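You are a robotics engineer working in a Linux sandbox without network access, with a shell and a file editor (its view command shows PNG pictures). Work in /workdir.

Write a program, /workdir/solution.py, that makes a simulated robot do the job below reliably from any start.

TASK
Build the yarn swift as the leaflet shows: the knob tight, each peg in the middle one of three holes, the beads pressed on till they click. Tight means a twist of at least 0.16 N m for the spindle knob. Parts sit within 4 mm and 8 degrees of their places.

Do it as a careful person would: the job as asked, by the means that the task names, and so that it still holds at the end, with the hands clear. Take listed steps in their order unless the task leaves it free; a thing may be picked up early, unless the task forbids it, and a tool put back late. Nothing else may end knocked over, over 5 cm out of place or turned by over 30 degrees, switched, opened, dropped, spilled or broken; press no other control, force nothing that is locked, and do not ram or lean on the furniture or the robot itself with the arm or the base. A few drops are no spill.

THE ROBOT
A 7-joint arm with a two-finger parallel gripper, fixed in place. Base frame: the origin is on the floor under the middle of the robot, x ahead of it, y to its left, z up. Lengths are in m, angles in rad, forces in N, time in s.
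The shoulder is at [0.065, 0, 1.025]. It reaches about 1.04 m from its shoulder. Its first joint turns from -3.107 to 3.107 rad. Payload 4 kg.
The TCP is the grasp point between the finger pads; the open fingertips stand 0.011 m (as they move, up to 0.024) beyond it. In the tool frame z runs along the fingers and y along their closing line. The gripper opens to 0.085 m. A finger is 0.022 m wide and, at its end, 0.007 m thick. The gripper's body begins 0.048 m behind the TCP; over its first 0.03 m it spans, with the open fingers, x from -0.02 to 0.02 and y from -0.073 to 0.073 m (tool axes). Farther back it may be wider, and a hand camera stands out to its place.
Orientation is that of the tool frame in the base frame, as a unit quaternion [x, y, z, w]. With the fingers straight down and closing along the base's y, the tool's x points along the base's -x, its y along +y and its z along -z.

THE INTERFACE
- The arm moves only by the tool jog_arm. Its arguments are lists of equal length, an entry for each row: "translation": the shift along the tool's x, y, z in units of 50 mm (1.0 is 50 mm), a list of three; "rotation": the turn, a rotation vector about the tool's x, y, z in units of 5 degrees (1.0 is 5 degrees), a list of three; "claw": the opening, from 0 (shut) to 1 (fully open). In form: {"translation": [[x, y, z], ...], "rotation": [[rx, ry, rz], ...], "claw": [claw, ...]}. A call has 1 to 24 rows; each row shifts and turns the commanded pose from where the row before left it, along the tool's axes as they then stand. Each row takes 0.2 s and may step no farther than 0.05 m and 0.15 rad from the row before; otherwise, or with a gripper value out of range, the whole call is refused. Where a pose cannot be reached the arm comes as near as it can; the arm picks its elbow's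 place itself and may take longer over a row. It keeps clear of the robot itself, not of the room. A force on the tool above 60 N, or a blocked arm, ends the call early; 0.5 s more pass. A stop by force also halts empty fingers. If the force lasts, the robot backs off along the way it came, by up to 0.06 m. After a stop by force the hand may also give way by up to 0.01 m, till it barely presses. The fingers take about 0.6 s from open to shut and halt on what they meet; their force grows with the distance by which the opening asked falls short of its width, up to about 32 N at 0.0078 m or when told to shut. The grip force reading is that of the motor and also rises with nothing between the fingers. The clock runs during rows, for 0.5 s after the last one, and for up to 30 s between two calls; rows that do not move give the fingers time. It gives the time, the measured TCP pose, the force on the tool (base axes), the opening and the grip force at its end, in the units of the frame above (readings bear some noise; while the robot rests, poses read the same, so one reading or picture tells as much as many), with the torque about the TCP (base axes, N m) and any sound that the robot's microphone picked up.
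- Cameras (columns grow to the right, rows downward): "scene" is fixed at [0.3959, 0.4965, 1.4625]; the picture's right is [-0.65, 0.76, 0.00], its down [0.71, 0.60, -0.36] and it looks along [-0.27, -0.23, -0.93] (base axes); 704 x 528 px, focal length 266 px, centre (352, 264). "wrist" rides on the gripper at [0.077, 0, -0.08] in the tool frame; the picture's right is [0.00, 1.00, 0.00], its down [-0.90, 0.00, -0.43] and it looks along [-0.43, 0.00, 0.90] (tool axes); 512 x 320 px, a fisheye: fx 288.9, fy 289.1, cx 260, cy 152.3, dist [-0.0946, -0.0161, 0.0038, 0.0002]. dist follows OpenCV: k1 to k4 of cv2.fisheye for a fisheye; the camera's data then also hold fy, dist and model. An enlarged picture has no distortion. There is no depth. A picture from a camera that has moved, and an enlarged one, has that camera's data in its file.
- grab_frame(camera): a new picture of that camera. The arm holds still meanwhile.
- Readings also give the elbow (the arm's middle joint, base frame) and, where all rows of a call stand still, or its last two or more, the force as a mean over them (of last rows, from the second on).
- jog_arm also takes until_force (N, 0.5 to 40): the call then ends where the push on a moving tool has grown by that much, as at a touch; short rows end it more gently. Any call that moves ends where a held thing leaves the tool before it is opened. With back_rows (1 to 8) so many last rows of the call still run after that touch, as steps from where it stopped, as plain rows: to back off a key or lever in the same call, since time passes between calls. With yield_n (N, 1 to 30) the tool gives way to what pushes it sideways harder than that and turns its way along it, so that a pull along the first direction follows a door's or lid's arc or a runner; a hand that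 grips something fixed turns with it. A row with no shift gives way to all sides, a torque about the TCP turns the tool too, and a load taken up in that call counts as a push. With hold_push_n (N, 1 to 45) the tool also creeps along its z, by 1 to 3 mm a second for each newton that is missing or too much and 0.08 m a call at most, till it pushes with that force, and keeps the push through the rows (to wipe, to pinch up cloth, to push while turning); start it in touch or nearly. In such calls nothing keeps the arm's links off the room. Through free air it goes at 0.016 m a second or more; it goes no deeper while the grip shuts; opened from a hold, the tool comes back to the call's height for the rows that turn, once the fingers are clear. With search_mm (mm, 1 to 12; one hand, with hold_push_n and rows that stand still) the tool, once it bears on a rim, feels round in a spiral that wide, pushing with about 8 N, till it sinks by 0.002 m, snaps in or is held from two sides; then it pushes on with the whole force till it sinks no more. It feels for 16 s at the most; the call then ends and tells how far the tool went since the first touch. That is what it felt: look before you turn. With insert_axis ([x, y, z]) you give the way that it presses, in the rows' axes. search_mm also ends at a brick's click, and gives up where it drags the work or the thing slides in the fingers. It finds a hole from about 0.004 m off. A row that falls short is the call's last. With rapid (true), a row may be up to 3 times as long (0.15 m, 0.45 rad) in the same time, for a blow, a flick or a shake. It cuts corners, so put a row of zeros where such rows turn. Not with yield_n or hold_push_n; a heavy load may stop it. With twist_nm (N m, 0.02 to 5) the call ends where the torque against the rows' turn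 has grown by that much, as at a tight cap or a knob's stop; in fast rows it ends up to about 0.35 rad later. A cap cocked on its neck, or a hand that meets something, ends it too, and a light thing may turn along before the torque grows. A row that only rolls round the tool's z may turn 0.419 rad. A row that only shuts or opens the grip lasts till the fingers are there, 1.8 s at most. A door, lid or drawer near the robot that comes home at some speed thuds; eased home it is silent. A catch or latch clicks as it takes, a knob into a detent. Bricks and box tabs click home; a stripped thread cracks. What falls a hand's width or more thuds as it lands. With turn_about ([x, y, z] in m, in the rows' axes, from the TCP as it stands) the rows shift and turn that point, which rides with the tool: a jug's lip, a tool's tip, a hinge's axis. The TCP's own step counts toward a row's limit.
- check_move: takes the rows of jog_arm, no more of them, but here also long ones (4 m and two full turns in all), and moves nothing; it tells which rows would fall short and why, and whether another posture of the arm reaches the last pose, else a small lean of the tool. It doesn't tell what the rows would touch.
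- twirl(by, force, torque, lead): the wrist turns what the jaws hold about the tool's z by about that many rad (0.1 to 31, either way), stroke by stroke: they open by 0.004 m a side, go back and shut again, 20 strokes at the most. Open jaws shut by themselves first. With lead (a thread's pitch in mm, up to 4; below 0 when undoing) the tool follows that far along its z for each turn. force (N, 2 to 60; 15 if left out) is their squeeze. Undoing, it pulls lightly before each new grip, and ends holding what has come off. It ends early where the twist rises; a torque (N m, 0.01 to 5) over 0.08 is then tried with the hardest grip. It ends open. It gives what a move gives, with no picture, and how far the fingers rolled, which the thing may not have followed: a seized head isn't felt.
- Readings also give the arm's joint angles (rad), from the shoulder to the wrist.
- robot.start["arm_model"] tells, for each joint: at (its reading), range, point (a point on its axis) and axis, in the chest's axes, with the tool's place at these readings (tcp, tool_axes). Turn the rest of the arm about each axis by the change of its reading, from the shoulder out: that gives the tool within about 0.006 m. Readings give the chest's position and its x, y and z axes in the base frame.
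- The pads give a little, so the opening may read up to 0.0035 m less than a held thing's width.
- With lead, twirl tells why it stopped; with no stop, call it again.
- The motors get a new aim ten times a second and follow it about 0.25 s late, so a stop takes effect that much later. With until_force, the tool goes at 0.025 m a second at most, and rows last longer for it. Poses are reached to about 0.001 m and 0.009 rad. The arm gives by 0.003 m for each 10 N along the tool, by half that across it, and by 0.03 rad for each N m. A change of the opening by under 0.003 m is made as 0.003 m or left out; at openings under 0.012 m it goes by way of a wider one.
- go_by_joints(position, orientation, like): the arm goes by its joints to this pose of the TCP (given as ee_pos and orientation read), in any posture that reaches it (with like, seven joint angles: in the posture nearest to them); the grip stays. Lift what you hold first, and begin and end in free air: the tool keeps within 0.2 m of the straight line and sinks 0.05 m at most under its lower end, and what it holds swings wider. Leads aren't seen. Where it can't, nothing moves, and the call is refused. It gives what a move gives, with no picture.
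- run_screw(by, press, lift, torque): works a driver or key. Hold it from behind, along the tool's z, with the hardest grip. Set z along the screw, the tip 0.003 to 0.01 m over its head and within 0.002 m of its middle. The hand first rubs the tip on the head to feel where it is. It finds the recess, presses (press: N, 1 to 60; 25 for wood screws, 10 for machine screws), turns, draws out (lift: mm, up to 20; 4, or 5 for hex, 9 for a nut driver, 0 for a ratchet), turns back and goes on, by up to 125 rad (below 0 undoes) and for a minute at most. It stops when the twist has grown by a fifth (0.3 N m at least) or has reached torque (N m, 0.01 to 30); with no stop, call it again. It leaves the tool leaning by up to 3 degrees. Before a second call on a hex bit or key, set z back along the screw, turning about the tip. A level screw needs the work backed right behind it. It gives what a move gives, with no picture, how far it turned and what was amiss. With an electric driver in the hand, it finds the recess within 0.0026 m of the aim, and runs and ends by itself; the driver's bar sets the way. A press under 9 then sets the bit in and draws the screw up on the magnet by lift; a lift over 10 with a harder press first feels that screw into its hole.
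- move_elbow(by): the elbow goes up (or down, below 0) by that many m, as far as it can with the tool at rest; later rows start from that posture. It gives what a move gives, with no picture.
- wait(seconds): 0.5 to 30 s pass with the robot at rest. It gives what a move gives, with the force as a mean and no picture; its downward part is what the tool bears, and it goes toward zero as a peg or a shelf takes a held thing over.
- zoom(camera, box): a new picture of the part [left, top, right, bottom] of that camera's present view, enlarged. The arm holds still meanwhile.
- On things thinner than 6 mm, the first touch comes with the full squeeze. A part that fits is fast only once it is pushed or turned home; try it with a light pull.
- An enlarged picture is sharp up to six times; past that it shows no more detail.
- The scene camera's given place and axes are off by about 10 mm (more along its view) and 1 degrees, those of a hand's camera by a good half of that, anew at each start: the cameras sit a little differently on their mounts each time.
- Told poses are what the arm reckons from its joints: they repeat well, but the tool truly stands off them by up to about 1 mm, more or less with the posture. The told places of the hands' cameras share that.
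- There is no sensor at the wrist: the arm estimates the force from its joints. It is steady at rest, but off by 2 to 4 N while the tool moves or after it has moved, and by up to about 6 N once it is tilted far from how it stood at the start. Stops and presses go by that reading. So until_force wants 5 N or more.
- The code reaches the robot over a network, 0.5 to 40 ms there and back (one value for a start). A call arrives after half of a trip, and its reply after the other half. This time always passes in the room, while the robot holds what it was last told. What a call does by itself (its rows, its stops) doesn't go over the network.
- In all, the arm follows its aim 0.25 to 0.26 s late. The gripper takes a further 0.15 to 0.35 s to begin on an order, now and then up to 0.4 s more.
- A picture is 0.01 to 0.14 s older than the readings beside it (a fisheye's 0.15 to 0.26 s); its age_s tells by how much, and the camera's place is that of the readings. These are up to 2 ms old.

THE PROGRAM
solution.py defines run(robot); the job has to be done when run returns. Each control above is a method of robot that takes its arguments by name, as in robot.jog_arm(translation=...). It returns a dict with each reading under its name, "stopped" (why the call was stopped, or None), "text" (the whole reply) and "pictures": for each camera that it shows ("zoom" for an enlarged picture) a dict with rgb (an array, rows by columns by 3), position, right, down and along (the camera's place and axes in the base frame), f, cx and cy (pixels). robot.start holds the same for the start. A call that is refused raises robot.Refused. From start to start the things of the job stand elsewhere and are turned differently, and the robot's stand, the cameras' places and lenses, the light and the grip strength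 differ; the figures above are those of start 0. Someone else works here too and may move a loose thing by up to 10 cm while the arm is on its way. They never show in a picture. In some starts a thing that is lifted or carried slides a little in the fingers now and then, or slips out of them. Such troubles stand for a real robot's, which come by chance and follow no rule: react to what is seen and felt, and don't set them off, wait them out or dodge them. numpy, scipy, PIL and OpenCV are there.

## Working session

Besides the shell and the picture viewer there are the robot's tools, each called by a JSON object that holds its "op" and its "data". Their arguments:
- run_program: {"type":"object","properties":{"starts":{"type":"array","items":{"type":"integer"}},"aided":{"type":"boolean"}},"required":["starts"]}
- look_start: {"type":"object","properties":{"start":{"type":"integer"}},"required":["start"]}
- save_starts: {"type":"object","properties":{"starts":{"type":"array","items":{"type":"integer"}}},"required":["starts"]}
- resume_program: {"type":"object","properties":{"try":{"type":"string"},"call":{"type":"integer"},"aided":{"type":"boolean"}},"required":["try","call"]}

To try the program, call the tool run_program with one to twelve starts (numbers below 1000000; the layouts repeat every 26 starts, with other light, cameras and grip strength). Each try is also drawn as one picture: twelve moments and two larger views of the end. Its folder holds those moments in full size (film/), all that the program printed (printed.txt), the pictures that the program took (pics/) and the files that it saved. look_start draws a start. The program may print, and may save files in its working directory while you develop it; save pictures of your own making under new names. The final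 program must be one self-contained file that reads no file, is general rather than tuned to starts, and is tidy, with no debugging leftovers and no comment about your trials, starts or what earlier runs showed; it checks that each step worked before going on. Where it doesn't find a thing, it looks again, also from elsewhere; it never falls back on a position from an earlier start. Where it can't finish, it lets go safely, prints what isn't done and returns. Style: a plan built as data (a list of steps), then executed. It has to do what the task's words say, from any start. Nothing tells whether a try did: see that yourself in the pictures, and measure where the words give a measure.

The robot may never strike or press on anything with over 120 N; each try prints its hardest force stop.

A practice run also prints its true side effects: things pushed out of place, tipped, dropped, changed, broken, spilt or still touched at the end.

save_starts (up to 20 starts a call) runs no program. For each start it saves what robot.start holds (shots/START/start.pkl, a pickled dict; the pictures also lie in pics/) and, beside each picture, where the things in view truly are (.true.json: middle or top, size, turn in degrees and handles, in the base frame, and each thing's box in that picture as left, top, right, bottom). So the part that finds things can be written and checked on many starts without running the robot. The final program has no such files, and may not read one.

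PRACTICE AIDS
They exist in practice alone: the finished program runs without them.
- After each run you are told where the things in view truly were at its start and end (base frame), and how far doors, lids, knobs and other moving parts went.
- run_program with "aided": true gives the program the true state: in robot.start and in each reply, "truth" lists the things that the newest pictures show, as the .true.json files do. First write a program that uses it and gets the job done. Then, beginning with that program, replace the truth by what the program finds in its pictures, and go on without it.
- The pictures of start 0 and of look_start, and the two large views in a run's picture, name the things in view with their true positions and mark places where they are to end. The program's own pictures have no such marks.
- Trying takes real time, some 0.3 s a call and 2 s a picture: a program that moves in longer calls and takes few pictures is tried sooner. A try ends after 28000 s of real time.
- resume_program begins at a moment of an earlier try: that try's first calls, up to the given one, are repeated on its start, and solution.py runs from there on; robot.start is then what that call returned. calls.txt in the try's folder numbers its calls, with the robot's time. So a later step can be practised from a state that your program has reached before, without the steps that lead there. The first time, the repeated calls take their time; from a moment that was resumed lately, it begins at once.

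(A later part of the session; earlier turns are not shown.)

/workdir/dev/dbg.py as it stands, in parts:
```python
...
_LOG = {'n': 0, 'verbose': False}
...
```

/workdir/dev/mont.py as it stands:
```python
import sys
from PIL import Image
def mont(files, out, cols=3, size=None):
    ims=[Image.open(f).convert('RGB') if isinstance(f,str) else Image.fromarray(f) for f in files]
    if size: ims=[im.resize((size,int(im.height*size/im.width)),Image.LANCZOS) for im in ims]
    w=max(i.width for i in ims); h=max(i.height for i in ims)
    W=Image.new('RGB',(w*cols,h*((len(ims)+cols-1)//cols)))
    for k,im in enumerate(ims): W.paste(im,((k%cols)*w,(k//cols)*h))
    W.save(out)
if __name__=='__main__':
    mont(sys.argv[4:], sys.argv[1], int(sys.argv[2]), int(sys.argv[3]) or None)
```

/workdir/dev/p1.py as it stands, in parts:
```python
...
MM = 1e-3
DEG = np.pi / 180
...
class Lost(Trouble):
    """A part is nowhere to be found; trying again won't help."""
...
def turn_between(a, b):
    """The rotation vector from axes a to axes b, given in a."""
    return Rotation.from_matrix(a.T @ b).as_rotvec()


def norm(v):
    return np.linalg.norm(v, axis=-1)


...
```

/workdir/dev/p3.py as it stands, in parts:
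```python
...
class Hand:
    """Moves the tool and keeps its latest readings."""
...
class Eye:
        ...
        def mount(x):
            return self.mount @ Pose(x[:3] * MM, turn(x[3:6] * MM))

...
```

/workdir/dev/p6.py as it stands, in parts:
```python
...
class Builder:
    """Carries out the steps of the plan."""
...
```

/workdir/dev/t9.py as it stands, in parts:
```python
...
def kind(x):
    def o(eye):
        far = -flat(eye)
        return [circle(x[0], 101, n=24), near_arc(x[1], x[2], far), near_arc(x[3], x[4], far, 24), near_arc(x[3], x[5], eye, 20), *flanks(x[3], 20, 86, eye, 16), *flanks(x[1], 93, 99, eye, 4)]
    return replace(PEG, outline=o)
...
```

```bash
cd /workdir; cat dev/p5.py dev/dbg.py dev/t11.py dev/lib.py
```

```text
# ---------------------------------------------------------------- planning

CRUISE = TABLE + 0.135      # nothing loose stands this high
FINGER_PLAY = 0.011         # the fingers open this much wider than a part
PEG_RADIUS = 0.140          # the middle one of an arm's three holes
ARM_HEIGHT = 0.062
ANY_LEAN = (25, 35, 15, 50)
SURVEY = [(0.44, 25, by) for by in (-45, -15, 15, 45)] + [(0.62, 40, by) for by in (45, 15, -15, -45)]
SECOND_LOOKS = [(0.56, 30, by) for by in (-60, -30, 0, 30, 60)] + [(0.38, 20, by) for by in (30, 0, -30)]
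CALIBRATION = [(0, 25, 0.28, (0, 0)), (0, 25, 0.15, (0, 0)), (0, 25, 0.17, (0.07, -0.02)),
               (0, 25, 0.17, (-0.07, -0.02)), (0, 42, 0.17, (0, 0)), (65, 20, 0.17, (0, 0)), (130, 8, 0.18, (0, 0)),
               (0, 3, 0.17, (0, 0.02)), (-65, 20, 0.17, (0, 0)), (-130, 8, 0.18, (0, 0))]


def grip(kind, lean):
    """The tool's pose in the frame of a part that it holds with the fingers leaning this much from its axis."""
    axes = attitude(0, lean)
    inset = min(PAD_HALF_WIDTH, 0.002 / max(np.tan(lean), 1e-3))
    deeper = kind.width / 2 - 7 if lean > 70 * DEG else 0
    corner = np.array([kind.grip[0] + deeper, 0, kind.grip[1]]) * MM - (inset, 0, 0)
    return Pose(corner - axes @ (-PAD_HALF_WIDTH, 0, fingertip(kind.width * MM)), axes)


def spun(pose, period):
    """The poses that look like this one."""
    if pose.tilt > 0.5:
        return [pose]
    if not period:
        pose, period = upright(pose.p, bearing(pose.p)), 15 * DEG
    return [pose @ upright(np.zeros(3), by) for by in np.arange(round(2 * np.pi / period)) * period]


def awkwardness(tools, clearance):
    """A cost for working in these poses with this much room; infinite where it can't be done."""
    if clearance < 0.002 or twist(tools[0]) > 136 * DEG or any(overreach(tool) > 0 for tool in tools):
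        return np.inf
    return (twist(tools[0]) / (60 * DEG)) ** 2 + (max(0.0, 0.014 - clearance) / 0.004) ** 2


@dataclass(frozen=True)
class Pick:
    cost: float
    part: Pose          # the part's pose, turned so that its y axis lies along the closing line
    tool: Pose
    way_out: np.ndarray


def plan_pick(thing, leans, solids, extra=lambda tool, hold: 0.0):
    """The handiest way to take a thing, or None. extra(tool, hold) adds to the cost."""
    kind = thing.kind
    balls = hand_balls(kind.width * MM + FINGER_PLAY)
    solids = [s for s in solids if s.distance(thing.pose.p) < 0.35]
    carried = np.column_stack([Thing(kind, Pose(np.zeros(3))).surface(), np.zeros(len(thing.surface()))])
    picks = []
    for rank, lean in enumerate(np.array(leans if thing.pose.tilt < 0.5 else [75]) * DEG):
        hold = grip(kind, lean).inverse()
        for part in spun(thing.pose, kind.period):
            tool = part @ hold.inverse()
            for way_out in [0.06 * UP] + [-0.09 * tool.R[:, 2]] * (30 * DEG < lean < 70 * DEG):
                shifts = [k * way_out for k in (0, 0.25, 0.5, 0.75, 1)] + [way_out + k * UP for k in (0.03, 0.06, 0.1)]
                tools = [tool + shift for shift in shifts]
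                if np.isfinite(awkwardness(tools[:5], 1.0)):
                    above = [s for s in solids if s.pose.p[2] > thing.top[2]]
                    clearance = min(room(solids, tools, balls).min(),
                                    room(above, [part + shift for shift in shifts], carried).min())
                    cost = 0.7 * rank + (way_out[2] != 0.06) + awkwardness(tools[:5], clearance) + extra(tool, hold)
                    picks.append(Pick(cost, part, tool, way_out))
    return min((pick for pick in picks if np.isfinite(pick.cost)), key=lambda pick: pick.cost, default=None)


def plan_seat(kind, hold, seat, rise, solids):
    """The handiest turn of a part that is lowered by rise into seat, and its cost."""
    balls = hand_balls(kind.width * MM + FINGER_PLAY)
    solids = [s for s in solids if s.distance(seat.p) < 0.35]
    options = []
    for part in spun(seat, kind.period if kind is not KNOB else 0):
        tools = [(part + k * rise * UP) @ hold.inverse() for k in (0, 0.5, 1)]
        if np.isfinite(awkwardness(tools, 1.0)):
            options.append((awkwardness(tools, room(solids, tools, balls).min()), part))
    return min(options, key=lambda option: option[0], default=(np.inf, None))


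def swift_at(cross):
    """The things of a finished swift whose pale arm has this yaw."""
    ends = [cross.p + PEG_RADIUS * heading(cross.yaw + k * np.pi / 2) for k in range(4)]
    return ([Thing(BASE, cross)]
            + [Thing(DARK_ARM, upright(cross.p + ARM_HEIGHT * UP, cross.yaw + by)) for by in (0, np.pi / 2)]
            + [Thing(kind, Pose(end + z * UP)) for end in ends for kind, z in ((PEG, 0.068), (DISC, 0.084), (BEAD, 0.16))])


def plan_swift(scene):
    """Where the swift is to stand and how its cross is to lie: within reach and clear of what stays."""
    base, small = scene.of(BASE)[0], scene.loose(BEARING, WASHER, COLLAR, KNOB, DISC, BEAD)
    lasting = scene.solids(base, *small)
    tall = scene.solids(base, *small, *scene.loose(PALE_ARM, DARK_ARM))
    shifts = [np.zeros(3)] + [far * heading(k * np.pi / 8) for far in (0.015, 0.03, 0.043, 0.07) for k in range(16)]
    options = []
    for shift in shifts:
        spot = base.pose.p + shift
        rim = spot + 0.076 * heading(np.arange(24) * np.pi / 12) + 0.004 * UP
        if shift.any() and distance_to(lasting, rim).min() < 0.006:
            continue
        cost = 3 * shift.any() + 30 * norm(shift) + 20 * (norm(shift) > 0.05)
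        cost += sum(norm(thing.pose.p - spot) < 0.105 for thing in small) * shift.any()
        cost += 3000 * overreach(upright(spot + 0.112 * UP) @ grip(KNOB, 0))
        for yaw in bearing(spot) - np.arange(0, 90, 5) * DEG:
            cross = upright(spot, yaw)
            clearance = distance_to(tall, np.vstack([arm.surface() for arm in swift_at(cross)[1:3]])).min()
            beside = np.abs(cross.into(np.array([thing.pose.p for thing in small]))[:, :2])
            covered = ((beside.min(1) < 0.055) & (beside.max(1) < 0.24)).sum()
            options.append((cost + covered + (max(0.0, 0.04 - clearance) / 0.008) ** 2
                            + 3 * (wrap(yaw - bearing(spot) + np.pi / 4)) ** 2, cross))
    return min(options, key=lambda option: option[0])[1]


def plan_spot(scene, thing, solids):
    """The nearest free place on the table where a thing is easy to take again."""
    spots = GRID[::8, ::8][shrunk(grown(scene.table, 0.004), 0.06)[::8, ::8]]
    spots = spots[(radius(spots) > 0.42) & (radius(spots) < 0.68)]
    gaps = np.minimum(distance_to(solids, spots), distance_to(solids, spots + 0.07 * UP) - 0.03)
    costs = norm(spots - thing.pose.p) + 20 * np.maximum(0, thing.kind.size[0] / 2 * MM + 0.04 - gaps)
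    if not len(spots) or gaps[costs.argmin()] < thing.kind.size[0] / 2 * MM + 0.012:
        raise Trouble("there is no free place on the table")
    return upright(at_height(spots[costs.argmin()], TABLE), thing.pose.yaw)


def plan_route(hand, goal, balls, solids):
    """A clear way for the tool: straight there if that is short, else up, round the shoulder and down."""
    start = hand.pose
    ends = room(solids, [start, goal], balls)
    lowest = [(tool.out(balls[:, :3])[:, 2] - balls[:, 3]).min() for tool in (start, goal)]
    if min(lowest) > CRUISE or norm(flat(goal.p - start.p)) < 0.08:
        path = swing(start, goal, hand.last_joint)
        if room(solids, path, balls).min() > np.clip(ends.min() - 0.002, 0.004, 0.015):
            return path
    level = max(tool.p[2] + max(0.0, CRUISE - low) for tool, low in zip((start, goal), lowest))
    routes = []
    for farthest in (1.0, 0.68, 0.58, 0.48):
        for z in level + np.arange(5) * 0.03:
            a, b = (within_reach(Pose(at_height(tool.p, z), tool.R), farthest) for tool in (start, goal))
            rise, fall = (highest_above(tool, z) for tool in (start, goal))
            legs = (straight(start, rise, 0.015) + straight(rise, a), swing(a, b, hand.last_joint),
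                    straight(b, fall) + straight(fall, goal, 0.015))
            needs = (np.clip(ends[0] - 0.002, -0.01, 0.005), 0.02, np.clip(ends[1] - 0.002, -0.01, 0.005))
            spare = min(room(solids, leg, balls).min() - need for leg, need in zip(legs, needs))
            routes.append((spare, sum(legs, [])))
            if spare > 0:
                return routes[-1][1]
    spare, route = max(routes, key=lambda option: option[0])
    if spare < -0.006:
        raise Trouble("there is no clear way")
    return route


def highest_above(tool, z):
    """The pose raised toward this height as far as the arm reaches."""
    while z > tool.p[2] and stretch(Pose(at_height(tool.p, z), tool.R)) > WRIST_REACH[1] + 0.008:
        z -= 0.005
    return Pose(at_height(tool.p, z), tool.R)



# ---- dev only
import pickle as _pk, os as _os
np.set_printoptions(precision=2, suppress=True, linewidth=170)
_LOG = {'n': 0, 'verbose': False}
_m = View.match
def _match(self, kind, pose, reach, others=(), give=(5,5,0,0,0,0), yaws=(0,), axes=np.eye(3)):
    r = _m(self, kind, pose, reach, others, give, yaws, axes)
    if not hasattr(self, 'no'):
        _LOG['n'] += 1; self.no = _LOG['n']; self.calls = []; self.over = self.rgb.copy()
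    pl = lambda q: (q.p, q.R)
    self.calls.append(dict(kind=kind.name, pose=pl(pose), reach=reach, others=[(pl(s.pose), s.half, s.round) for s in others], give=give, yaws=yaws, axes=axes, out=pl(r.pose), q=r.quality))
    if _LOG.get('save', True):
        P, _ = self.outline(kind, r.pose, others)
        for u in (self.pixels(r.pose.out(P)) if len(P) else []):
            cv2.circle(self.over, tuple(np.round(u).astype(int).tolist()), 1, (255, 0, 255) if r.quality > .5 else (255, 255, 0), -1)
        im = self.over.copy(); cv2.putText(im, str(self.no), (4, 20), 0, .7, (0, 255, 0), 2)
        cv2.imwrite('v%03d.jpg' % self.no, im[..., ::-1])
        _pk.dump(dict(picture={k: v for k, v in self.picture.items() if k != 'rgb'}, png=cv2.imencode('.png', self.rgb)[1], camera=pl(self.camera), fingers=self.fingers, calls=self.calls), open('v%03d.pkl' % self.no, 'wb'))
    if not _LOG.get('quiet'):
        print('   v%d %s q%.2f n%d at' % (self.no, kind.name, r.quality, r.count), (r.pose.p - TABLE*UP) / MM, 'd', (r.pose.p - pose.p) / MM, 'rot', Rotation.from_matrix(r.pose.R @ pose.R.T).as_rotvec() / DEG)
    return r
View.match = _match
_n = Hand.note
def _note(self, reply):
    ok = _n(self, reply)
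    extra = {k: v for k, v in reply.items() if k not in ('truth','pictures','text','stopped','time_s','ee_pos','orientation','ft_force','moment','width','grip_force','joint angles','elbow','chest position','chest axes','arm_model','mean force','stops so far') and not k.startswith(('joints allow','stopped in','taken'))}
    if _LOG['verbose'] or not ok or extra:
        print('   t%.1f' % reply['time_s'], (self.pose.p - TABLE*UP) / MM, 'F', self.force, 'M', reply['moment'], 'w%.1f' % (self.width / MM), (reply['stopped'] or '')[:70], extra or '')
    return ok
Hand.note = _note
def tru(robot, name, r=None):
    return [t for t in (r or robot.start)['truth'] if t['name'] == name]
def report(robot, *names):
    T = robot.grab_frame(camera='scene')['truth']
    for t in T:
        if t['name'] in names: print('   TRUE', t['name'], t['centre'], t['foot_top_z'], 'yaw', t['yaw'], 'tilt', t['tilt'])
# offline planning check on the surveyed layouts
from lib import *
import time
S = load('p1','p2','p3','p4','p5','p6'); from sol import *
K = {k.name: k for k in KINDS}; K['swift base'] = BASE
def world(s):
    d, views, truth = survey(S, s); sc = Scene(None)
    for v in views:
        c = Map(v); sc.table[c.window] |= c.bare; sc.paper_edge = np.vstack([sc.paper_edge, c.paper_edge()])
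    sc.leaflet = leaflet_solids(sc.paper_edge)
    for t in truth: sc.things.append(Thing(K[t['name']], upright(at_height(t['centre'], t['foot_top_z'][0]), t['yaw']*DEG)))
    P = sc.of(PEG); sc.things.append(Thing(RACK, upright(at_height(np.mean([p.pose.p for p in P],0), TABLE), P[0].pose.yaw)))
    for v in views:
        c = Map(v)
        for b in c.blobs(sc.solids()):
            if red(b.colour) and c.beneath(b.pose.p) and all(norm(b.pose.p - t.pose.p) > .035 for t in sc.of(BEAD)): sc.things.append(Thing(BEAD, b.pose))
    return sc
if __name__ == '__main__':
  ims = []
  for s in map(int, sys.argv[1:]):
    sc = world(s); t0 = time.time(); cross = plan_swift(sc); base = sc.of(BASE)[0]
    print(s, 'r %.3f' % radius(base.pose.p), 'shift', (cross.p - base.pose.p)[:2]/MM, 'yaw %.0f' % ((cross.yaw - bearing(cross.p))/DEG), 'leaf %.0f' % (distance_to(sc.leaflet, np.vstack([a.surface() for a in swift_at(cross)[1:3]])).min()/MM), '%.1fs' % (time.time()-t0), end=' ')
    im = np.zeros((*sc.table.shape,3),np.uint8); im[sc.table]=(70,100,160)
    px = lambda P: np.round((P - GRID[0,0])[:, :2]/CELL).astype(np.int32)
    for thing in sc.loose(BEARING, WASHER, COLLAR, KNOB, DISC, BEAD, PEG, PALE_ARM, DARK_ARM):
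        later = swift_at(cross)[:{BEARING: 1, WASHER: 1, COLLAR: 3, KNOB: 3, PALE_ARM: 1, DARK_ARM: 1}.get(thing.kind)]
        pick = plan_pick(thing, thing.kind.leans[:2], sc.solids(thing, base, *sc.of(RACK)[:thing.kind is PEG]) + solids_of(later))
        bad = pick is None or pick.cost > 4 or pick.way_out[:2].any()
        if bad:
            print(thing.kind.name.split()[-1], pick and round(pick.cost,1), end='; ')
            if thing.kind.period != np.pi and thing.kind is not PEG:
                p = plan_spot(sc, thing, sc.solids(thing) + solids_of(swift_at(cross))); a, b = px(np.array([thing.pose.p, p.p])); cv2.arrowedLine(im, a.tolist(), b.tolist(), (255,60,60), 2); thing.pose = p
    print('%.1fs' % (time.time()-t0))
    for so in sc.solids() + solids_of(swift_at(cross)):
        P = so.surface(); P = P[P[:,2] > TABLE-.012]; cv2.polylines(im, [cv2.convexHull(px(P))], True, (255,200,0), 1)
    ims.append(im[400:960, 400:960][::-1])
  mont(ims, '../tmp/m.png', 5, 340)
import sys, pickle, numpy as np
sys.path.insert(0, '/workdir/dev')
from mont import mont
def load(*parts):
    g = {'__name__': 'sol'}
    import types; m = types.ModuleType('sol'); sys.modules['sol'] = m
    exec(compile('\n'.join(open(f'/workdir/dev/{p}.py').read() for p in parts), 'sol', 'exec'), m.__dict__)
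    return m
np.set_printoptions(precision=2, suppress=True, linewidth=170)
def survey(S, s):
    d = pickle.load(open(f'/workdir/data/s{s}.pkl', 'rb')); views = []; truth = []
    for v in d['views']:
        balls = np.vstack([S.finger_balls(v['width']), S.BODY_BALLS[:4]]); balls[:, :3] = S.Pose(v['p'], v['R']).out(balls[:, :3])
        views.append(S.View(v['pic'], S.told_pose(v['pic']), balls))
        for t in v['truth']:
            if not any(u['name'] == t['name'] and np.linalg.norm(np.subtract(u['centre'], t['centre'])) < .005 for u in truth): truth.append(t)
    return d, views, truth
def recorded(S, f):
    import cv2
    d = pickle.load(open(f, 'rb')); pic = dict(d['picture'], rgb=cv2.imdecode(d['png'], 1))
    v = S.View(pic, S.Pose(*d['camera']), d['fingers'])
    for c in d['calls']:
        c['pose'] = S.Pose(*c['pose']); c['out'] = S.Pose(*c['out']); c['others'] = [S.Solid(S.Pose(*p), h, r) for p, h, r in c['others']]
    return v, d['calls']
def overlay(S, v, kind, pose, others=(), k=1, im=None):
    import cv2
    im = cv2.resize(v.rgb, None, fx=k, fy=k, interpolation=cv2.INTER_CUBIC) if im is None else im
    P, _ = v.outline(kind, pose, others)
    for u in (v.pixels(pose.out(P)) if len(P) else []): cv2.circle(im, tuple(np.round((u + .5) * k - .5).astype(int).tolist()), 1, (255, 0, 255), -1)
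    return im
```

```bash
cd /workdir; cat dev/p6.py
```

```text
# ---------------------------------------------------------------- the work

ATTEMPTS = 8
KNOB_TWIST = 0.3            # N m; well over the 0.16 that count as tight
HARDEST_PRESS = 42.0        # N


@dataclass(frozen=True)
class Step:
    title: str
    action: Callable
    kind: Kind = None
    depth: float = 0.0      # mm that the part goes down from where it meets its spindle, hole or peg
    end: int = None         # the end of the cross, counted round from the pale arm's; None for the spindle
    finish: Callable = None


class Builder:
    """Carries out the steps of the plan."""

    def __init__(self, robot):
        self.robot = robot
        self.hand = Hand(robot)
        self.eye = Eye(self.hand)
        self.scene = Scene(self.eye)
        self.table_bearing = bearing(self.hand.pose.p)
        self.cross = None       # the pose of the swift, with x along the pale arm
        self.pegs = {}          # the fitted pegs by their ends of the cross
        self.hold = None        # the held part's pose in the tool's frame
        self.tried = []         # the attitudes of this step's earlier grips

    def carry_out(self, step):
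        self.tried = []
        for attempt in range(1, ATTEMPTS + 1):
            try:
                return step.action(self, step)
            except Trouble as trouble:
                if isinstance(trouble, Lost) or attempt == ATTEMPTS:
                    raise
                print(f"{step.title}: {trouble}; trying again")
                if self.scene.held and not self.hand.holding:
                    self.scene.forget(self.scene.held)
                    self.scene.held = None
                    self.hand.rest(2)

    # Moving about

    @property
    def part(self):
        """The pose of the held part."""
        return self.hand.pose @ self.hold

    def balls(self):
        balls = hand_balls(max(self.hand.width, self.hand.opening))
        if not self.scene.held:
            return balls
        points = Thing(self.scene.held.kind, self.hold).surface()
        return np.vstack([balls, np.column_stack([points, np.zeros(len(points))])])

    def travel(self, goal):
        if not self.hand.follow(plan_route(self.hand, goal, self.balls(), self.scene.solids())):
            self.hand.shift(0.02 * UP, 0.005)
            raise Trouble("the hand met something on its way")
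        if norm(self.hand.pose.p - goal.p) > 0.008 or norm(turn_between(self.hand.pose.R, goal.R)) > 0.05:
            self.hand.settle(goal, within=3 * MM)

    def look_from(self, distance, lean, angle, charting=False):
        """Looks down on the table from this distance from the shoulder."""
        self.hand.opening = FULL_OPENING
        camera = at_height(SHOULDER + distance * heading(angle), TABLE + 0.38)
        self.travel(within_reach(self.eye.tool_for(camera, angle, lean * DEG, 0)))
        self.scene.notice(charting)

    def look_over(self, point):
        distance = np.clip(radius(point) - 0.02, 0.36, 0.66)
        self.look_from(distance, np.interp(radius(point), (0.5, 0.85), (25, 45)), bearing(point))

    # Getting ready

    def find_table(self, step):
        picture = self.robot.start["pictures"]["scene"]
        chart = Map(View(picture, told_pose(picture)), reach=1.2)
        points = chart.points[chart.bare & (np.abs(radius(chart.points) - 0.6) < 0.25)]
        if len(points):
            self.table_bearing = bearing(points.mean(0))

    def survey(self):
        self.scene = Scene(self.eye)
        way = 1 if bearing(self.hand.pose.p) < self.table_bearing else -1
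        for distance, lean, by in SURVEY:
            self.look_from(distance, lean, self.table_bearing + way * by * DEG, charting=True)

    def search(self, found):
        """Looks from one place after the other till found() holds."""
        for distance, lean, by in SECOND_LOOKS + SURVEY:
            if found():
                return True
            self.look_from(distance, lean, self.table_bearing + by * DEG)
        return found()

    def calibrate(self, step):
        """Finds how the camera really sits, by viewing a disc from all round."""
        self.survey()
        if not self.search(lambda: self.scene.of(DISC)):
            raise Lost("no disc is to be seen")
        solids, balls = self.scene.solids(), hand_balls(FULL_OPENING)

        def stands(disc):
            tools = [self.eye.tool_for(disc.top, bearing(disc.top) + by * DEG, lean * DEG, distance, aside)
                     for by, lean, distance, aside in CALIBRATION]
            return [tool for tool, free in zip(tools, room(solids, tools, balls)) if free > 0.022 and not overreach(tool)]

        disc = max(self.scene.of(DISC), key=lambda disc: len(stands(disc)) - abs(radius(disc.top) - 0.58))
        sightings = []
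        for tool in stands(disc):
            self.travel(tool)
            view = self.eye.look(disc.top, 0.045)
            match = view.match(DISC, disc.pose, 0.025, give=(5, 5, 8, 0, 0, 0))
            if match.quality > 0.6:
                sightings.append((view.camera, Thing(DISC, match.pose).top))
        if len(sightings) < 6:
            raise Trouble("too few views of the disc")
        self.eye.calibrate(sightings)

    def find_parts(self, step):
        self.survey()
        if not self.search(lambda: not self.scene.missing()):
            raise Lost("not found: " + ", ".join(kind.name for kind in self.scene.missing()))

    def make_room(self, step):
        """Sets the base within reach and takes away the parts over which the cross would stand."""
        if self.scene.held:
            self.put_aside()
        self.cross = plan_swift(self.scene)
        base = self.find(BASE)
        moved = norm(self.cross.p - base.pose.p) > 0.008
        for thing in self.scene.loose(BEARING, WASHER, COLLAR, KNOB, DISC, BEAD):
            crowded = moved and norm(thing.pose.p - self.cross.p) < 0.088 + thing.kind.size[0] / 2 * MM
            later = swift_at(self.cross)[:{BEARING: 1, WASHER: 1, COLLAR: 3, KNOB: 3}.get(thing.kind)]
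            pick = plan_pick(thing, thing.kind.leans[:2], self.scene.solids(thing, base) + solids_of(later))
            if crowded or pick is None or pick.cost > 4 or pick.way_out[:2].any():
                self.take(thing, ANY_LEAN)
                self.put_aside()
        if moved:
            self.take(base, BASE.leans)
            self.put_down(self.cross)

    # Taking and putting down

    def find(self, kind):
        """A loose thing of this kind; if none is known, looks under the hand and then all over the table."""
        if not self.scene.loose(kind):
            self.look_over(self.hand.pose.p)
            if not self.search(lambda: self.scene.loose(kind)):
                raise Lost(f"the {kind.name} is nowhere to be seen")
        return min(self.scene.loose(kind), key=lambda thing: radius(thing.pose.p))

    def take(self, thing, leans, use=lambda hold: 0.0):
        """Picks a thing up. use(hold) is the cost of what is to be done with it in that hold."""
        kind, hand = thing.kind, self.hand

        def plan():
            def extra(tool, hold):
                return use(hold) + 2 * sum(norm(turn_between(tool.R, axes)) < 0.3 for axes in self.tried)

            pick = plan_pick(thing, leans, self.scene.solids(thing, *self.scene.of(RACK)[:kind is PEG]), extra)
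            if pick is None:
                raise Trouble(f"the fingers can't get at the {kind.name}")
            return pick

        hand.opening = FULL_OPENING
        pick = plan()
        yaw, lean = yaw_and_lean(pick.tool.R)
        self.travel(within_reach(self.eye.tool_for(at_height(thing.pose.p, TABLE), yaw, max(lean, 15 * DEG), 0.32)))
        self.scene.notice()
        if thing not in self.scene.things:
            raise Trouble(f"the {kind.name} has been moved")
        pick = plan()
        self.tried.append(pick.tool.R)
        hand.set_opening(kind.width * MM + FINGER_PLAY)
        self.travel(pick.tool + pick.way_out)
        view = self.eye.look([thing.pose.p, thing.top], min(0.11, kind.size[0] / 2 * MM + 0.02))
        match = sight(view, kind, thing.pose, 0.014, self.scene.solids(thing))
        if match.quality < 0.4:
            self.scene.forget(thing)
            raise Trouble(f"the {kind.name} isn't where it was")
        change = match.pose @ thing.pose.inverse()
        thing.pose, tool, part = match.pose, change @ pick.tool, change @ pick.part
        hand.settle(tool + 0.7 * pick.way_out, within=1.2 * MM)
        reached = self.approach(tool)
        if reached:
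            hand.settle(tool, within=0.8 * MM)
            hand.set_opening(0)
        if not reached or abs(hand.width - kind.width * MM) > 0.003:
            hand.set_opening(kind.width * MM + FINGER_PLAY)
            hand.line(tool + pick.way_out, 0.008)
            raise Trouble(f"the fingers missed the {kind.name}")
        self.scene.held, self.hold, hand.holding = thing, hand.pose.inverse() @ part, hand.width
        self.hold = self.hold + (0, -self.hold.p[1], 0)
        hand.shift(pick.way_out * (1 if pick.way_out[:2].any() else 0.55), 0.006)

    def approach(self, tool):
        """Goes to this pose with care; False if something is in the way."""
        for _ in range(3):
            before = self.hand.pose.p
            if self.hand.line(tool, 0.004, until_force=9) or norm(self.hand.pose.p - tool.p) < 2.5 * MM:
                return True
            if norm(self.hand.pose.p - before) < 2 * MM:
                break
        return False

    def lower(self, seat, beyond=0.001, stride=0.012):
        """Lowers the held part till it bears or is a little beyond seat. Gives its height over seat."""
        hand, unloaded, stalls = self.hand, self.hand.force[2], 0
        for _ in range(30):
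            gap = self.part.p[2] - seat.p[2]
            if gap < 0.7 * MM - beyond or stalls == 2 or hand.force[2] > unloaded + 8:
                break
            hand.line((seat + max(gap - stride, -beyond) * UP) @ self.hold.inverse(), 0.002, until_force=7)
            stalls = stalls + 1 if self.part.p[2] - seat.p[2] > gap - 1.0 * MM else 0
        return self.part.p[2] - seat.p[2]

    def let_go(self, pose, clear_of):
        """Releases the held part, which then has this pose, and lifts the fingers over this height."""
        thing, self.scene.held = self.scene.held, None
        thing.pose = pose
        self.hand.set_opening(thing.kind.width * MM + FINGER_PLAY)
        rise = max(0.05, max(clear_of, thing.top[2]) + 0.04 - self.hand.pose.p[2])
        self.hand.line(highest_above(self.hand.pose, self.hand.pose.p[2] + rise), 0.008)
        return thing

    def put_down(self, place):
        kind = self.scene.held.kind
        seat = plan_seat(kind, self.hold, place, 0.035, self.scene.solids())[1]
        if seat is None:
            raise Trouble(f"the {kind.name} can't be put down there")
        self.travel((seat + 0.033 * UP) @ self.hold.inverse())
        self.lower(seat, beyond=0.002, stride=0.035)
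        self.let_go(Pose(at_height(self.part.p, TABLE), seat.R), TABLE)

    def put_aside(self):
        self.scene.held.pose = self.part
        later = solids_of(swift_at(self.cross)) if self.cross else []
        self.put_down(plan_spot(self.scene, self.scene.held, self.scene.solids() + later))

    # Fitting

    def carrier(self, step):
        """The thing that takes this step's part, and where the part first meets it, in that thing's frame."""
        if step.end is None:
            return self.scene.of(BASE)[0], BASE.size[2] * MM * UP
        if step.kind is not PEG:
            return self.pegs[step.end], PEG.size[2] * MM * UP
        arm = self.scene.of((PALE_ARM, DARK_ARM)[step.end % 2])[0]
        holes = [np.array([way * PEG_RADIUS, 0, arm.kind.size[2] * MM]) for way in (-1, 1)]
        return arm, max(holes, key=lambda hole: arm.pose.R @ hole @ heading(self.cross.yaw + step.end * np.pi / 2))

    def seat(self, step, hold):
        """The part's pose when it is home, turned to suit this hold, and the cost of getting it there."""
        carrier, mouth = self.carrier(step)
        seat = upright(carrier.pose.out(mouth) - step.depth * MM * UP, self.cross.yaw + (step.kind is DARK_ARM) * np.pi / 2)
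        beside = [thing for thing in self.scene.things if thing is carrier or thing.fitted and
                  (thing.kind.period == np.pi or norm(flat(thing.pose.p - seat.p)) < 0.02)]
        return plan_seat(step.kind, hold, seat, step.depth * MM + 0.004, self.scene.solids(*beside))

    def fetch(self, step):
        if self.scene.held and (self.scene.held.kind is not step.kind or self.seat(step, self.hold)[1] is None):
            self.put_aside()
        if self.scene.held:
            return
        if not self.scene.of(BASE):
            self.find(BASE)
        thing, costs = self.find(step.kind), {}

        def use(hold):
            if hold.p.tobytes() not in costs:
                costs[hold.p.tobytes()] = self.seat(step, hold)[0]
            return costs[hold.p.tobytes()]

        if step.kind is KNOB and not plan_pick(thing, KNOB.leans, self.scene.solids(thing)):
            self.take(thing, ANY_LEAN)
            self.put_aside()
        self.take(thing, step.kind.leans, use)

    def measure_hold(self, view):
        """Finds how the part sits in the fingers, where it may have slid or tipped."""
        kind, part = self.scene.held.kind, self.part
        give = (5, 2, 3, 1, 1 if kind in (BEAD, KNOB) else 5, 8 if kind is KNOB else 2 * (kind.period > 0))
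        best = view.match(kind, part, 0.006, give=give, axes=part.R)
        pinch = Pose(self.hand.pose.out([0, 0, fingertip(self.hand.width) - 0.006]), part.R)
        for tip, drop in ((0, 0), (0, 6), (12, 0), (-12, 0), (25, 0), (-25, 0)):
            if best.quality > 0.6:
                break
            start = pinch @ Pose(-drop * MM * UP, turn([0, tip * DEG, 0])) @ pinch.inverse() @ part
            match = view.match(kind, start, 0.014, give=give, axes=part.R)
            best = match if match.quality > best.quality + 0.08 else best
        if best.quality < 0.35:
            self.put_aside()
            raise Trouble(f"the {kind.name} doesn't sit well in the fingers")
        self.hold = self.hand.pose.inverse() @ best.pose

    def move_swift(self, change):
        """Takes note that the base, with all that is on it, has made this move."""
        for thing in self.scene.things:
            if thing.fitted:
                thing.pose = change @ thing.pose
        self.cross = change @ self.cross

    def measure_swift(self, view, carrier):
        """Finds a fitted thing again, and with it the rest. False if it doesn't show where it was."""
        hiding = self.scene.solids(carrier) + (Thing(self.scene.held.kind, self.part).solids() if self.scene.held else [])
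        turns = carrier.kind.period > 0
        give = (3, 3, 0, 1, 1, 0) if carrier.kind is PEG else (5, 5, 0, 0, 0, 4 * turns)
        match = view.match(carrier.kind, carrier.pose, 0.012, hiding, give=give)
        if match.quality < 0.4:
            return False
        if carrier.kind is BASE:
            self.move_swift(Pose(match.pose.p - carrier.pose.p))
        elif turns:
            self.move_swift(match.pose @ carrier.pose.inverse())
        carrier.pose = match.pose
        return True

    def aim(self, step):
        """Sees the held part and its place in one picture, and sets the part just over it. Gives its seat."""
        kind = step.kind
        carrier, mouth = self.carrier(step)
        seat = self.seat(step, self.hold)[1]
        target = carrier.pose.out(mouth) + 0.008 * heading(np.arange(8) * np.pi / 4)
        aside = 0.03 + kind.size[1] / 2 * MM
        stands = []
        for rank, way in enumerate([-seat.R[:, 0], seat.R[:, 1], -seat.R[:, 1], seat.R[:, 0]]):
            part = seat + ((step.depth + 20) * MM * UP + aside * way)
            tool = part @ self.hold.inverse()
            shown = self.eye.foresee(tool).shows(target, others=Thing(kind, part).solids()).mean()
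            clearance = room(self.scene.solids(), [tool], self.balls())[0]
            stands.append((0.1 * rank - 2 * shown + 200 * overreach(tool) + 200 * max(0, 0.012 - clearance), tool))
        self.travel(min(stands, key=lambda stand: stand[0])[1])
        ends = [self.part.p, self.part.out(kind.size[2] * MM * UP)]
        view = self.eye.look([carrier.pose.out(mouth), *ends], 0.07 if step.end is None else 0.04)
        self.measure_hold(view)
        if not self.measure_swift(view, carrier) or (
                kind is DARK_ARM and not self.measure_swift(view, self.scene.of(PALE_ARM)[0])):
            self.find_swift()
            raise Trouble("the swift isn't where it was")
        if kind is DARK_ARM:
            self.measure_swift(view, carrier)
        turned = wrap(self.cross.yaw - seat.yaw, np.pi / 2) if kind.period == np.pi else 0
        seat = upright(carrier.pose.out(mouth) - step.depth * MM * UP, seat.yaw + turned)
        over = (seat + (step.depth + 4) * MM * UP) @ self.hold.inverse()
        self.hand.line(over + 0.008 * UP, 0.012)
        self.hand.settle(over, self.hold.p)
        return seat

    def find_swift(self):
        raise Lost("swift")

    def feel_in(self):
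        """Lets the held part feel round on the rim on which it bears."""
        down = self.hand.pose.R.T @ -UP
        self.hand.follow([], still=4, hold_push_n=8, search_mm=2.5, insert_axis=down.tolist())

    def insert(self, step, seat, beyond=0.001, home=0.004):
        """Lowers the part till it is within home of its seat."""
        gap = self.lower(seat, beyond)
        if gap > home:
            self.feel_in()
            gap = self.lower(Pose(at_height(self.part.p, seat.p[2]), seat.R), beyond)
        if gap > home:
            self.hand.shift(((step.depth + 8) * MM - gap) * UP, 0.004)
            raise Trouble(f"the {step.kind.name} doesn't go on")

    def ease_off(self, unloaded):
        for _ in range(12):
            if self.hand.force[2] < unloaded + 3:
                break
            self.hand.shift(np.clip((self.hand.force[2] - unloaded) * 0.3, 1.5, 5) * MM * UP, 0.002, still=1)

    def rest_on(self, step, seat):
        self.insert(step, seat)

    def push_in(self, step, seat):
        unloaded = self.hand.force[2]
        self.insert(step, seat, beyond=0.007, home=0.002)
        self.ease_off(unloaded)

    def click_on(self, step, seat):
        hand, unloaded = self.hand, self.hand.force[2]
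        hand.heard = ""
        self.insert(step, seat, beyond=0.006, home=0.001)
        while not hand.heard and hand.force[2] < unloaded + HARDEST_PRESS and self.part.p[2] > seat.p[2] - 0.02:
            if not hand.shift(-1.5 * MM * UP, still=2):
                break
        self.ease_off(unloaded)
        if not hand.heard:
            raise Trouble("the bead doesn't click")

    def screw_on(self, step, seat):
        self.insert(step, seat, home=0.0095)
        self.hand.holding = 0.0
        for _ in range(7):
            self.hand.note(self.robot.twirl(by=20, force=15, torque=KNOB_TWIST, lead=1.0))
            if "twist" in (self.hand.reply["stopped"] or ""):
                return
        raise Trouble("the knob doesn't get tight")

    def fit(self, step):
        self.fetch(step)
        seat = self.aim(step)
        step.finish(self, step, seat)
        thing = self.let_go(seat, seat.p[2] + step.depth * MM)
        self.scene.of(BASE)[0].fitted = True
        self.check(thing)
        thing.fitted = True
        if step.kind is PEG:
            self.pegs[step.end] = thing

    def check(self, thing):
        """Sees that a part which was just let go sits in its place."""
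        kind = thing.kind
        view = self.eye.look([thing.pose.p, thing.top], min(0.1, kind.size[0] / 2 * MM + 0.02))
        give = (3, 3, 5, 1, 1, 8 * (kind.period > 0))
        match = view.match(kind, thing.pose, 0.005, self.scene.solids(thing), give=give,
                           yaws=np.array([0, 12, -12] if kind is KNOB else [0]) * DEG)
        if match.quality < 0.3 or abs(match.pose.p[2] - thing.pose.p[2]) > 0.007:
            self.scene.forget(thing)
            raise Trouble(f"the {kind.name} isn't in its place")
        if kind is PALE_ARM:
            self.cross = upright(self.cross.p, self.cross.yaw + wrap(match.pose.yaw - thing.pose.yaw))
            thing.pose = upright(thing.pose.p, match.pose.yaw)

    def withdraw(self, step=None):
        """Puts down what the fingers hold and takes the hand up and away from the work."""
        if self.scene.held and self.hand.holding:
            self.put_aside()
        self.scene.held = None
        away = at_height(SHOULDER + 0.42 * heading(self.table_bearing), TABLE + 0.32)
        self.travel(Pose(away, attitude(self.table_bearing, 10 * DEG)))


def solids_of(things):
    return [solid for thing in things for solid in thing.solids()]


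def fitting(title, kind, depth, finish, end=None):
    return Step(title, Builder.fit, kind, depth, end, finish)


PLAN = [
    Step("find the table", Builder.find_table),
    Step("calibrate the hand camera", Builder.calibrate),
    Step("find the parts", Builder.find_parts),
    Step("make room round the base", Builder.make_room),
    fitting("ball bearing on the spindle", BEARING, 66, Builder.rest_on),
    fitting("thrust washer on the bearing", WASHER, 55, Builder.rest_on),
    fitting("pale arm, notch up", PALE_ARM, 46, Builder.rest_on),
    fitting("dark arm across it, notch down", DARK_ARM, 46, Builder.rest_on),
    fitting("brass collar on the arms", COLLAR, 24, Builder.rest_on),
    fitting("knob, screwed tight", KNOB, 11.5, Builder.screw_on),
    *[fitting(f"peg {end + 1} in its middle hole", PEG, 16.5, Builder.push_in, end) for end in range(4)],
    *[fitting(f"disc {end + 1} over its peg", DISC, 84.5, Builder.rest_on, end) for end in range(4)],
    *[fitting(f"bead {end + 1}, clicked on", BEAD, 9, Builder.click_on, end) for end in range(4)],
    Step("hand clear", Builder.withdraw),
]


def run(robot):
    builder = Builder(robot)
    for number, step in enumerate(PLAN):
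        try:
            builder.carry_out(step)
        except (Trouble, robot.Refused) as trouble:
            print(f"Stopped at '{step.title}': {trouble}.")
            print("Not done: " + "; ".join(later.title for later in PLAN[number:-1]) + ".")
            try:
                builder.withdraw()
            except (Trouble, robot.Refused):
                builder.hand.set_opening(builder.hand.width + FINGER_PLAY)
            return
    print("The yarn swift is built.")
```

```bash
cd /workdir/dev; sed -i 's|\* (30 \* DEG < lean < 70 \* DEG):|* bool(30 * DEG < lean < 70 * DEG):|' p5.py; grep -n "bool(30" p5.py; timeout 550 python3 t11.py 0 1 2 3 4 5 6 7 8 9 10 11 12
```

```text
59:            for way_out in [0.06 * UP] + [-0.09 * tool.R[:, 2]] * bool(30 * DEG < lean < 70 * DEG):
0 r 0.583 shift [0. 0.] yaw -55 leaf 61 1.2s disc 8.4; 3.8s
1 r 0.680 shift [ 11.48 -27.72] yaw -40 leaf 36 1.1s 3.1s
2 r 0.658 shift [0. 0.] yaw -45 leaf 44 1.0s 3.1s
3 r 0.568 shift [0. 0.] yaw -30 leaf 34 1.0s 3.4s
4 r 0.715 shift [-27.72 -11.48] yaw -45 leaf 82 1.2s knob None; 3.2s
5 r 0.698 shift [-39.73 -16.46] yaw -55 leaf 36 1.0s disc None; bead None; bead 10.0; 3.5s
6 r 0.688 shift [0. 0.] yaw -50 leaf 27 1.3s knob None; 3.6s
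7 r 0.573 shift [-21.21 -21.21] yaw -55 leaf 38 1.0s 3.2s
8 r 0.642 shift [0. 0.] yaw -60 leaf 28 1.2s bead None; 3.4s
9 r 0.589 shift [0. 0.] yaw -45 leaf 72 1.2s bead 14.0; 3.6s
10 r 0.635 shift [-27.72 -11.48] yaw -55 leaf 41 1.2s disc 4.0; 3.6s
11 r 0.649 shift [0. 0.] yaw -45 leaf 49 1.2s knob None; 3.1s
12 r 0.670 shift [0. 0.] yaw -70 leaf 45 1.1s collar None; bead 2.2; 3.8s
```

View /workdir/tmp/m.png

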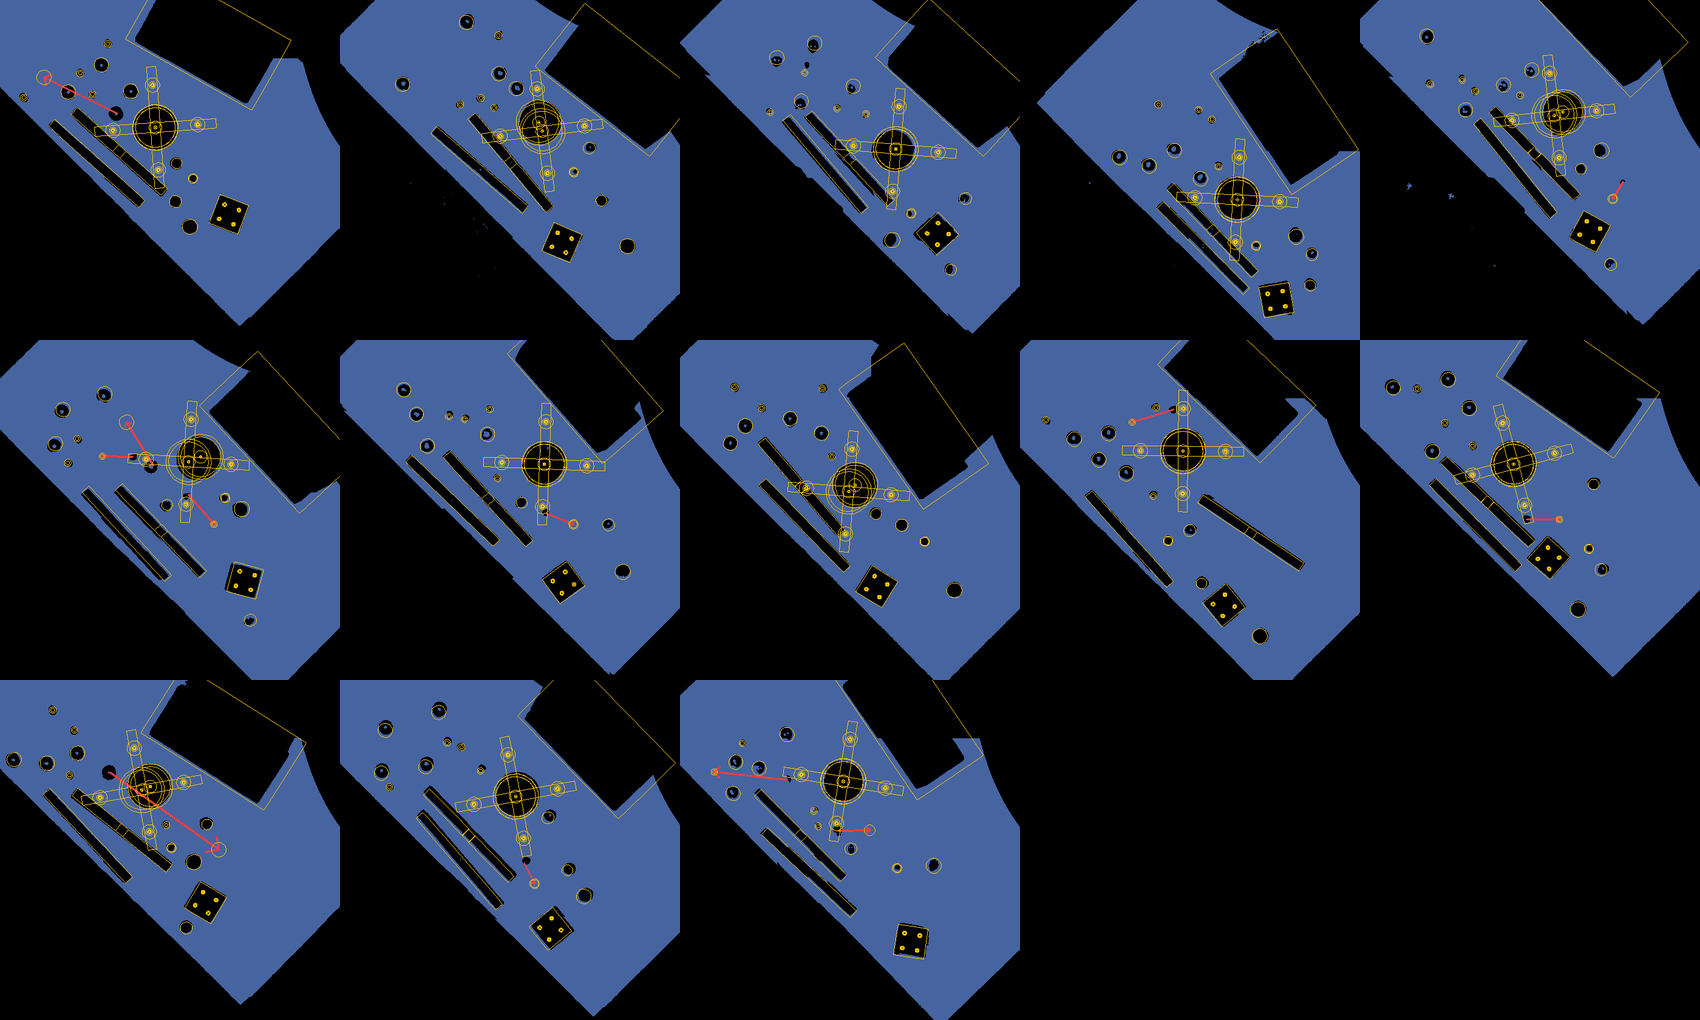

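```bash
cd /workdir; cat >> dev/dbg.py <<'EOF'
_TRUTH = []
_n2 = Hand.note
def _note2(self, reply):
    for t in reply.get('truth', []) or []:
        _TRUTH[:] = [u for u in _TRUTH if not (u['name'] == t['name'] and norm(np.subtract(u['centre'], t['centre'])) < .005)] + [t]
    return _n2(self, reply)
Hand.note = _note2
_co = Builder.carry_out
def _carry(self, step):
    print('== %s  t=%.0f' % (step.title, self.hand.reply['time_s']))
    r = _co(self, step)
    if step.action is Builder.calibrate:
        print('   mount', self.eye.mount.p / MM, turn_between(np.eye(3), self.eye.mount.R) / MM)
    if step.action in (Builder.find_parts, Builder.make_room):
        for t in self.scene.things: print('   THING', t.kind.name, t.pose.p / MM, '%.1f' % (t.pose.yaw / DEG))
        _pk.dump([(t.kind.name, t.pose.p, t.pose.R) for t in self.scene.things], open('things_%s.pkl' % step.action.__name__, 'wb'))
    if step.title == _LOG.get('until'): raise Lost('dev stop')
    return r
Builder.carry_out = _carry
_run = run
def run(robot):
    import sys, traceback, io
    class Tee:
        def __init__(s): s.f = open('log.txt', 'w')
        def write(s, x): s.f.write(x); s.f.flush()
        def flush(s): pass
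    out, sys.stdout = sys.stdout, Tee()
    try: _run(robot)
    except Exception: traceback.print_exc(file=sys.stdout)
    sys.stdout = out
    L = open('log.txt').read().splitlines()
    print('\n'.join([l[:150] for l in L if not l.startswith(('  ', '==', 'Not done'))][-8:]))
EOF
cat > dev/mk.sh <<'EOF'
#!/bin/bash
# usage: mk.sh [extra python line]
cd /workdir; cat dev/p1.py dev/p2.py dev/p3.py dev/p4.py dev/p5.py dev/p6.py dev/dbg.py > solution.py; echo "$1" >> solution.py; python3 -c "import ast;ast.parse(open('solution.py').read())"; python3 -m pyflakes solution.py 2>/dev/null | head
EOF
chmod +x dev/mk.sh; dev/mk.sh "_LOG['until']='make room round the base'"
```

```text
(no output)
```

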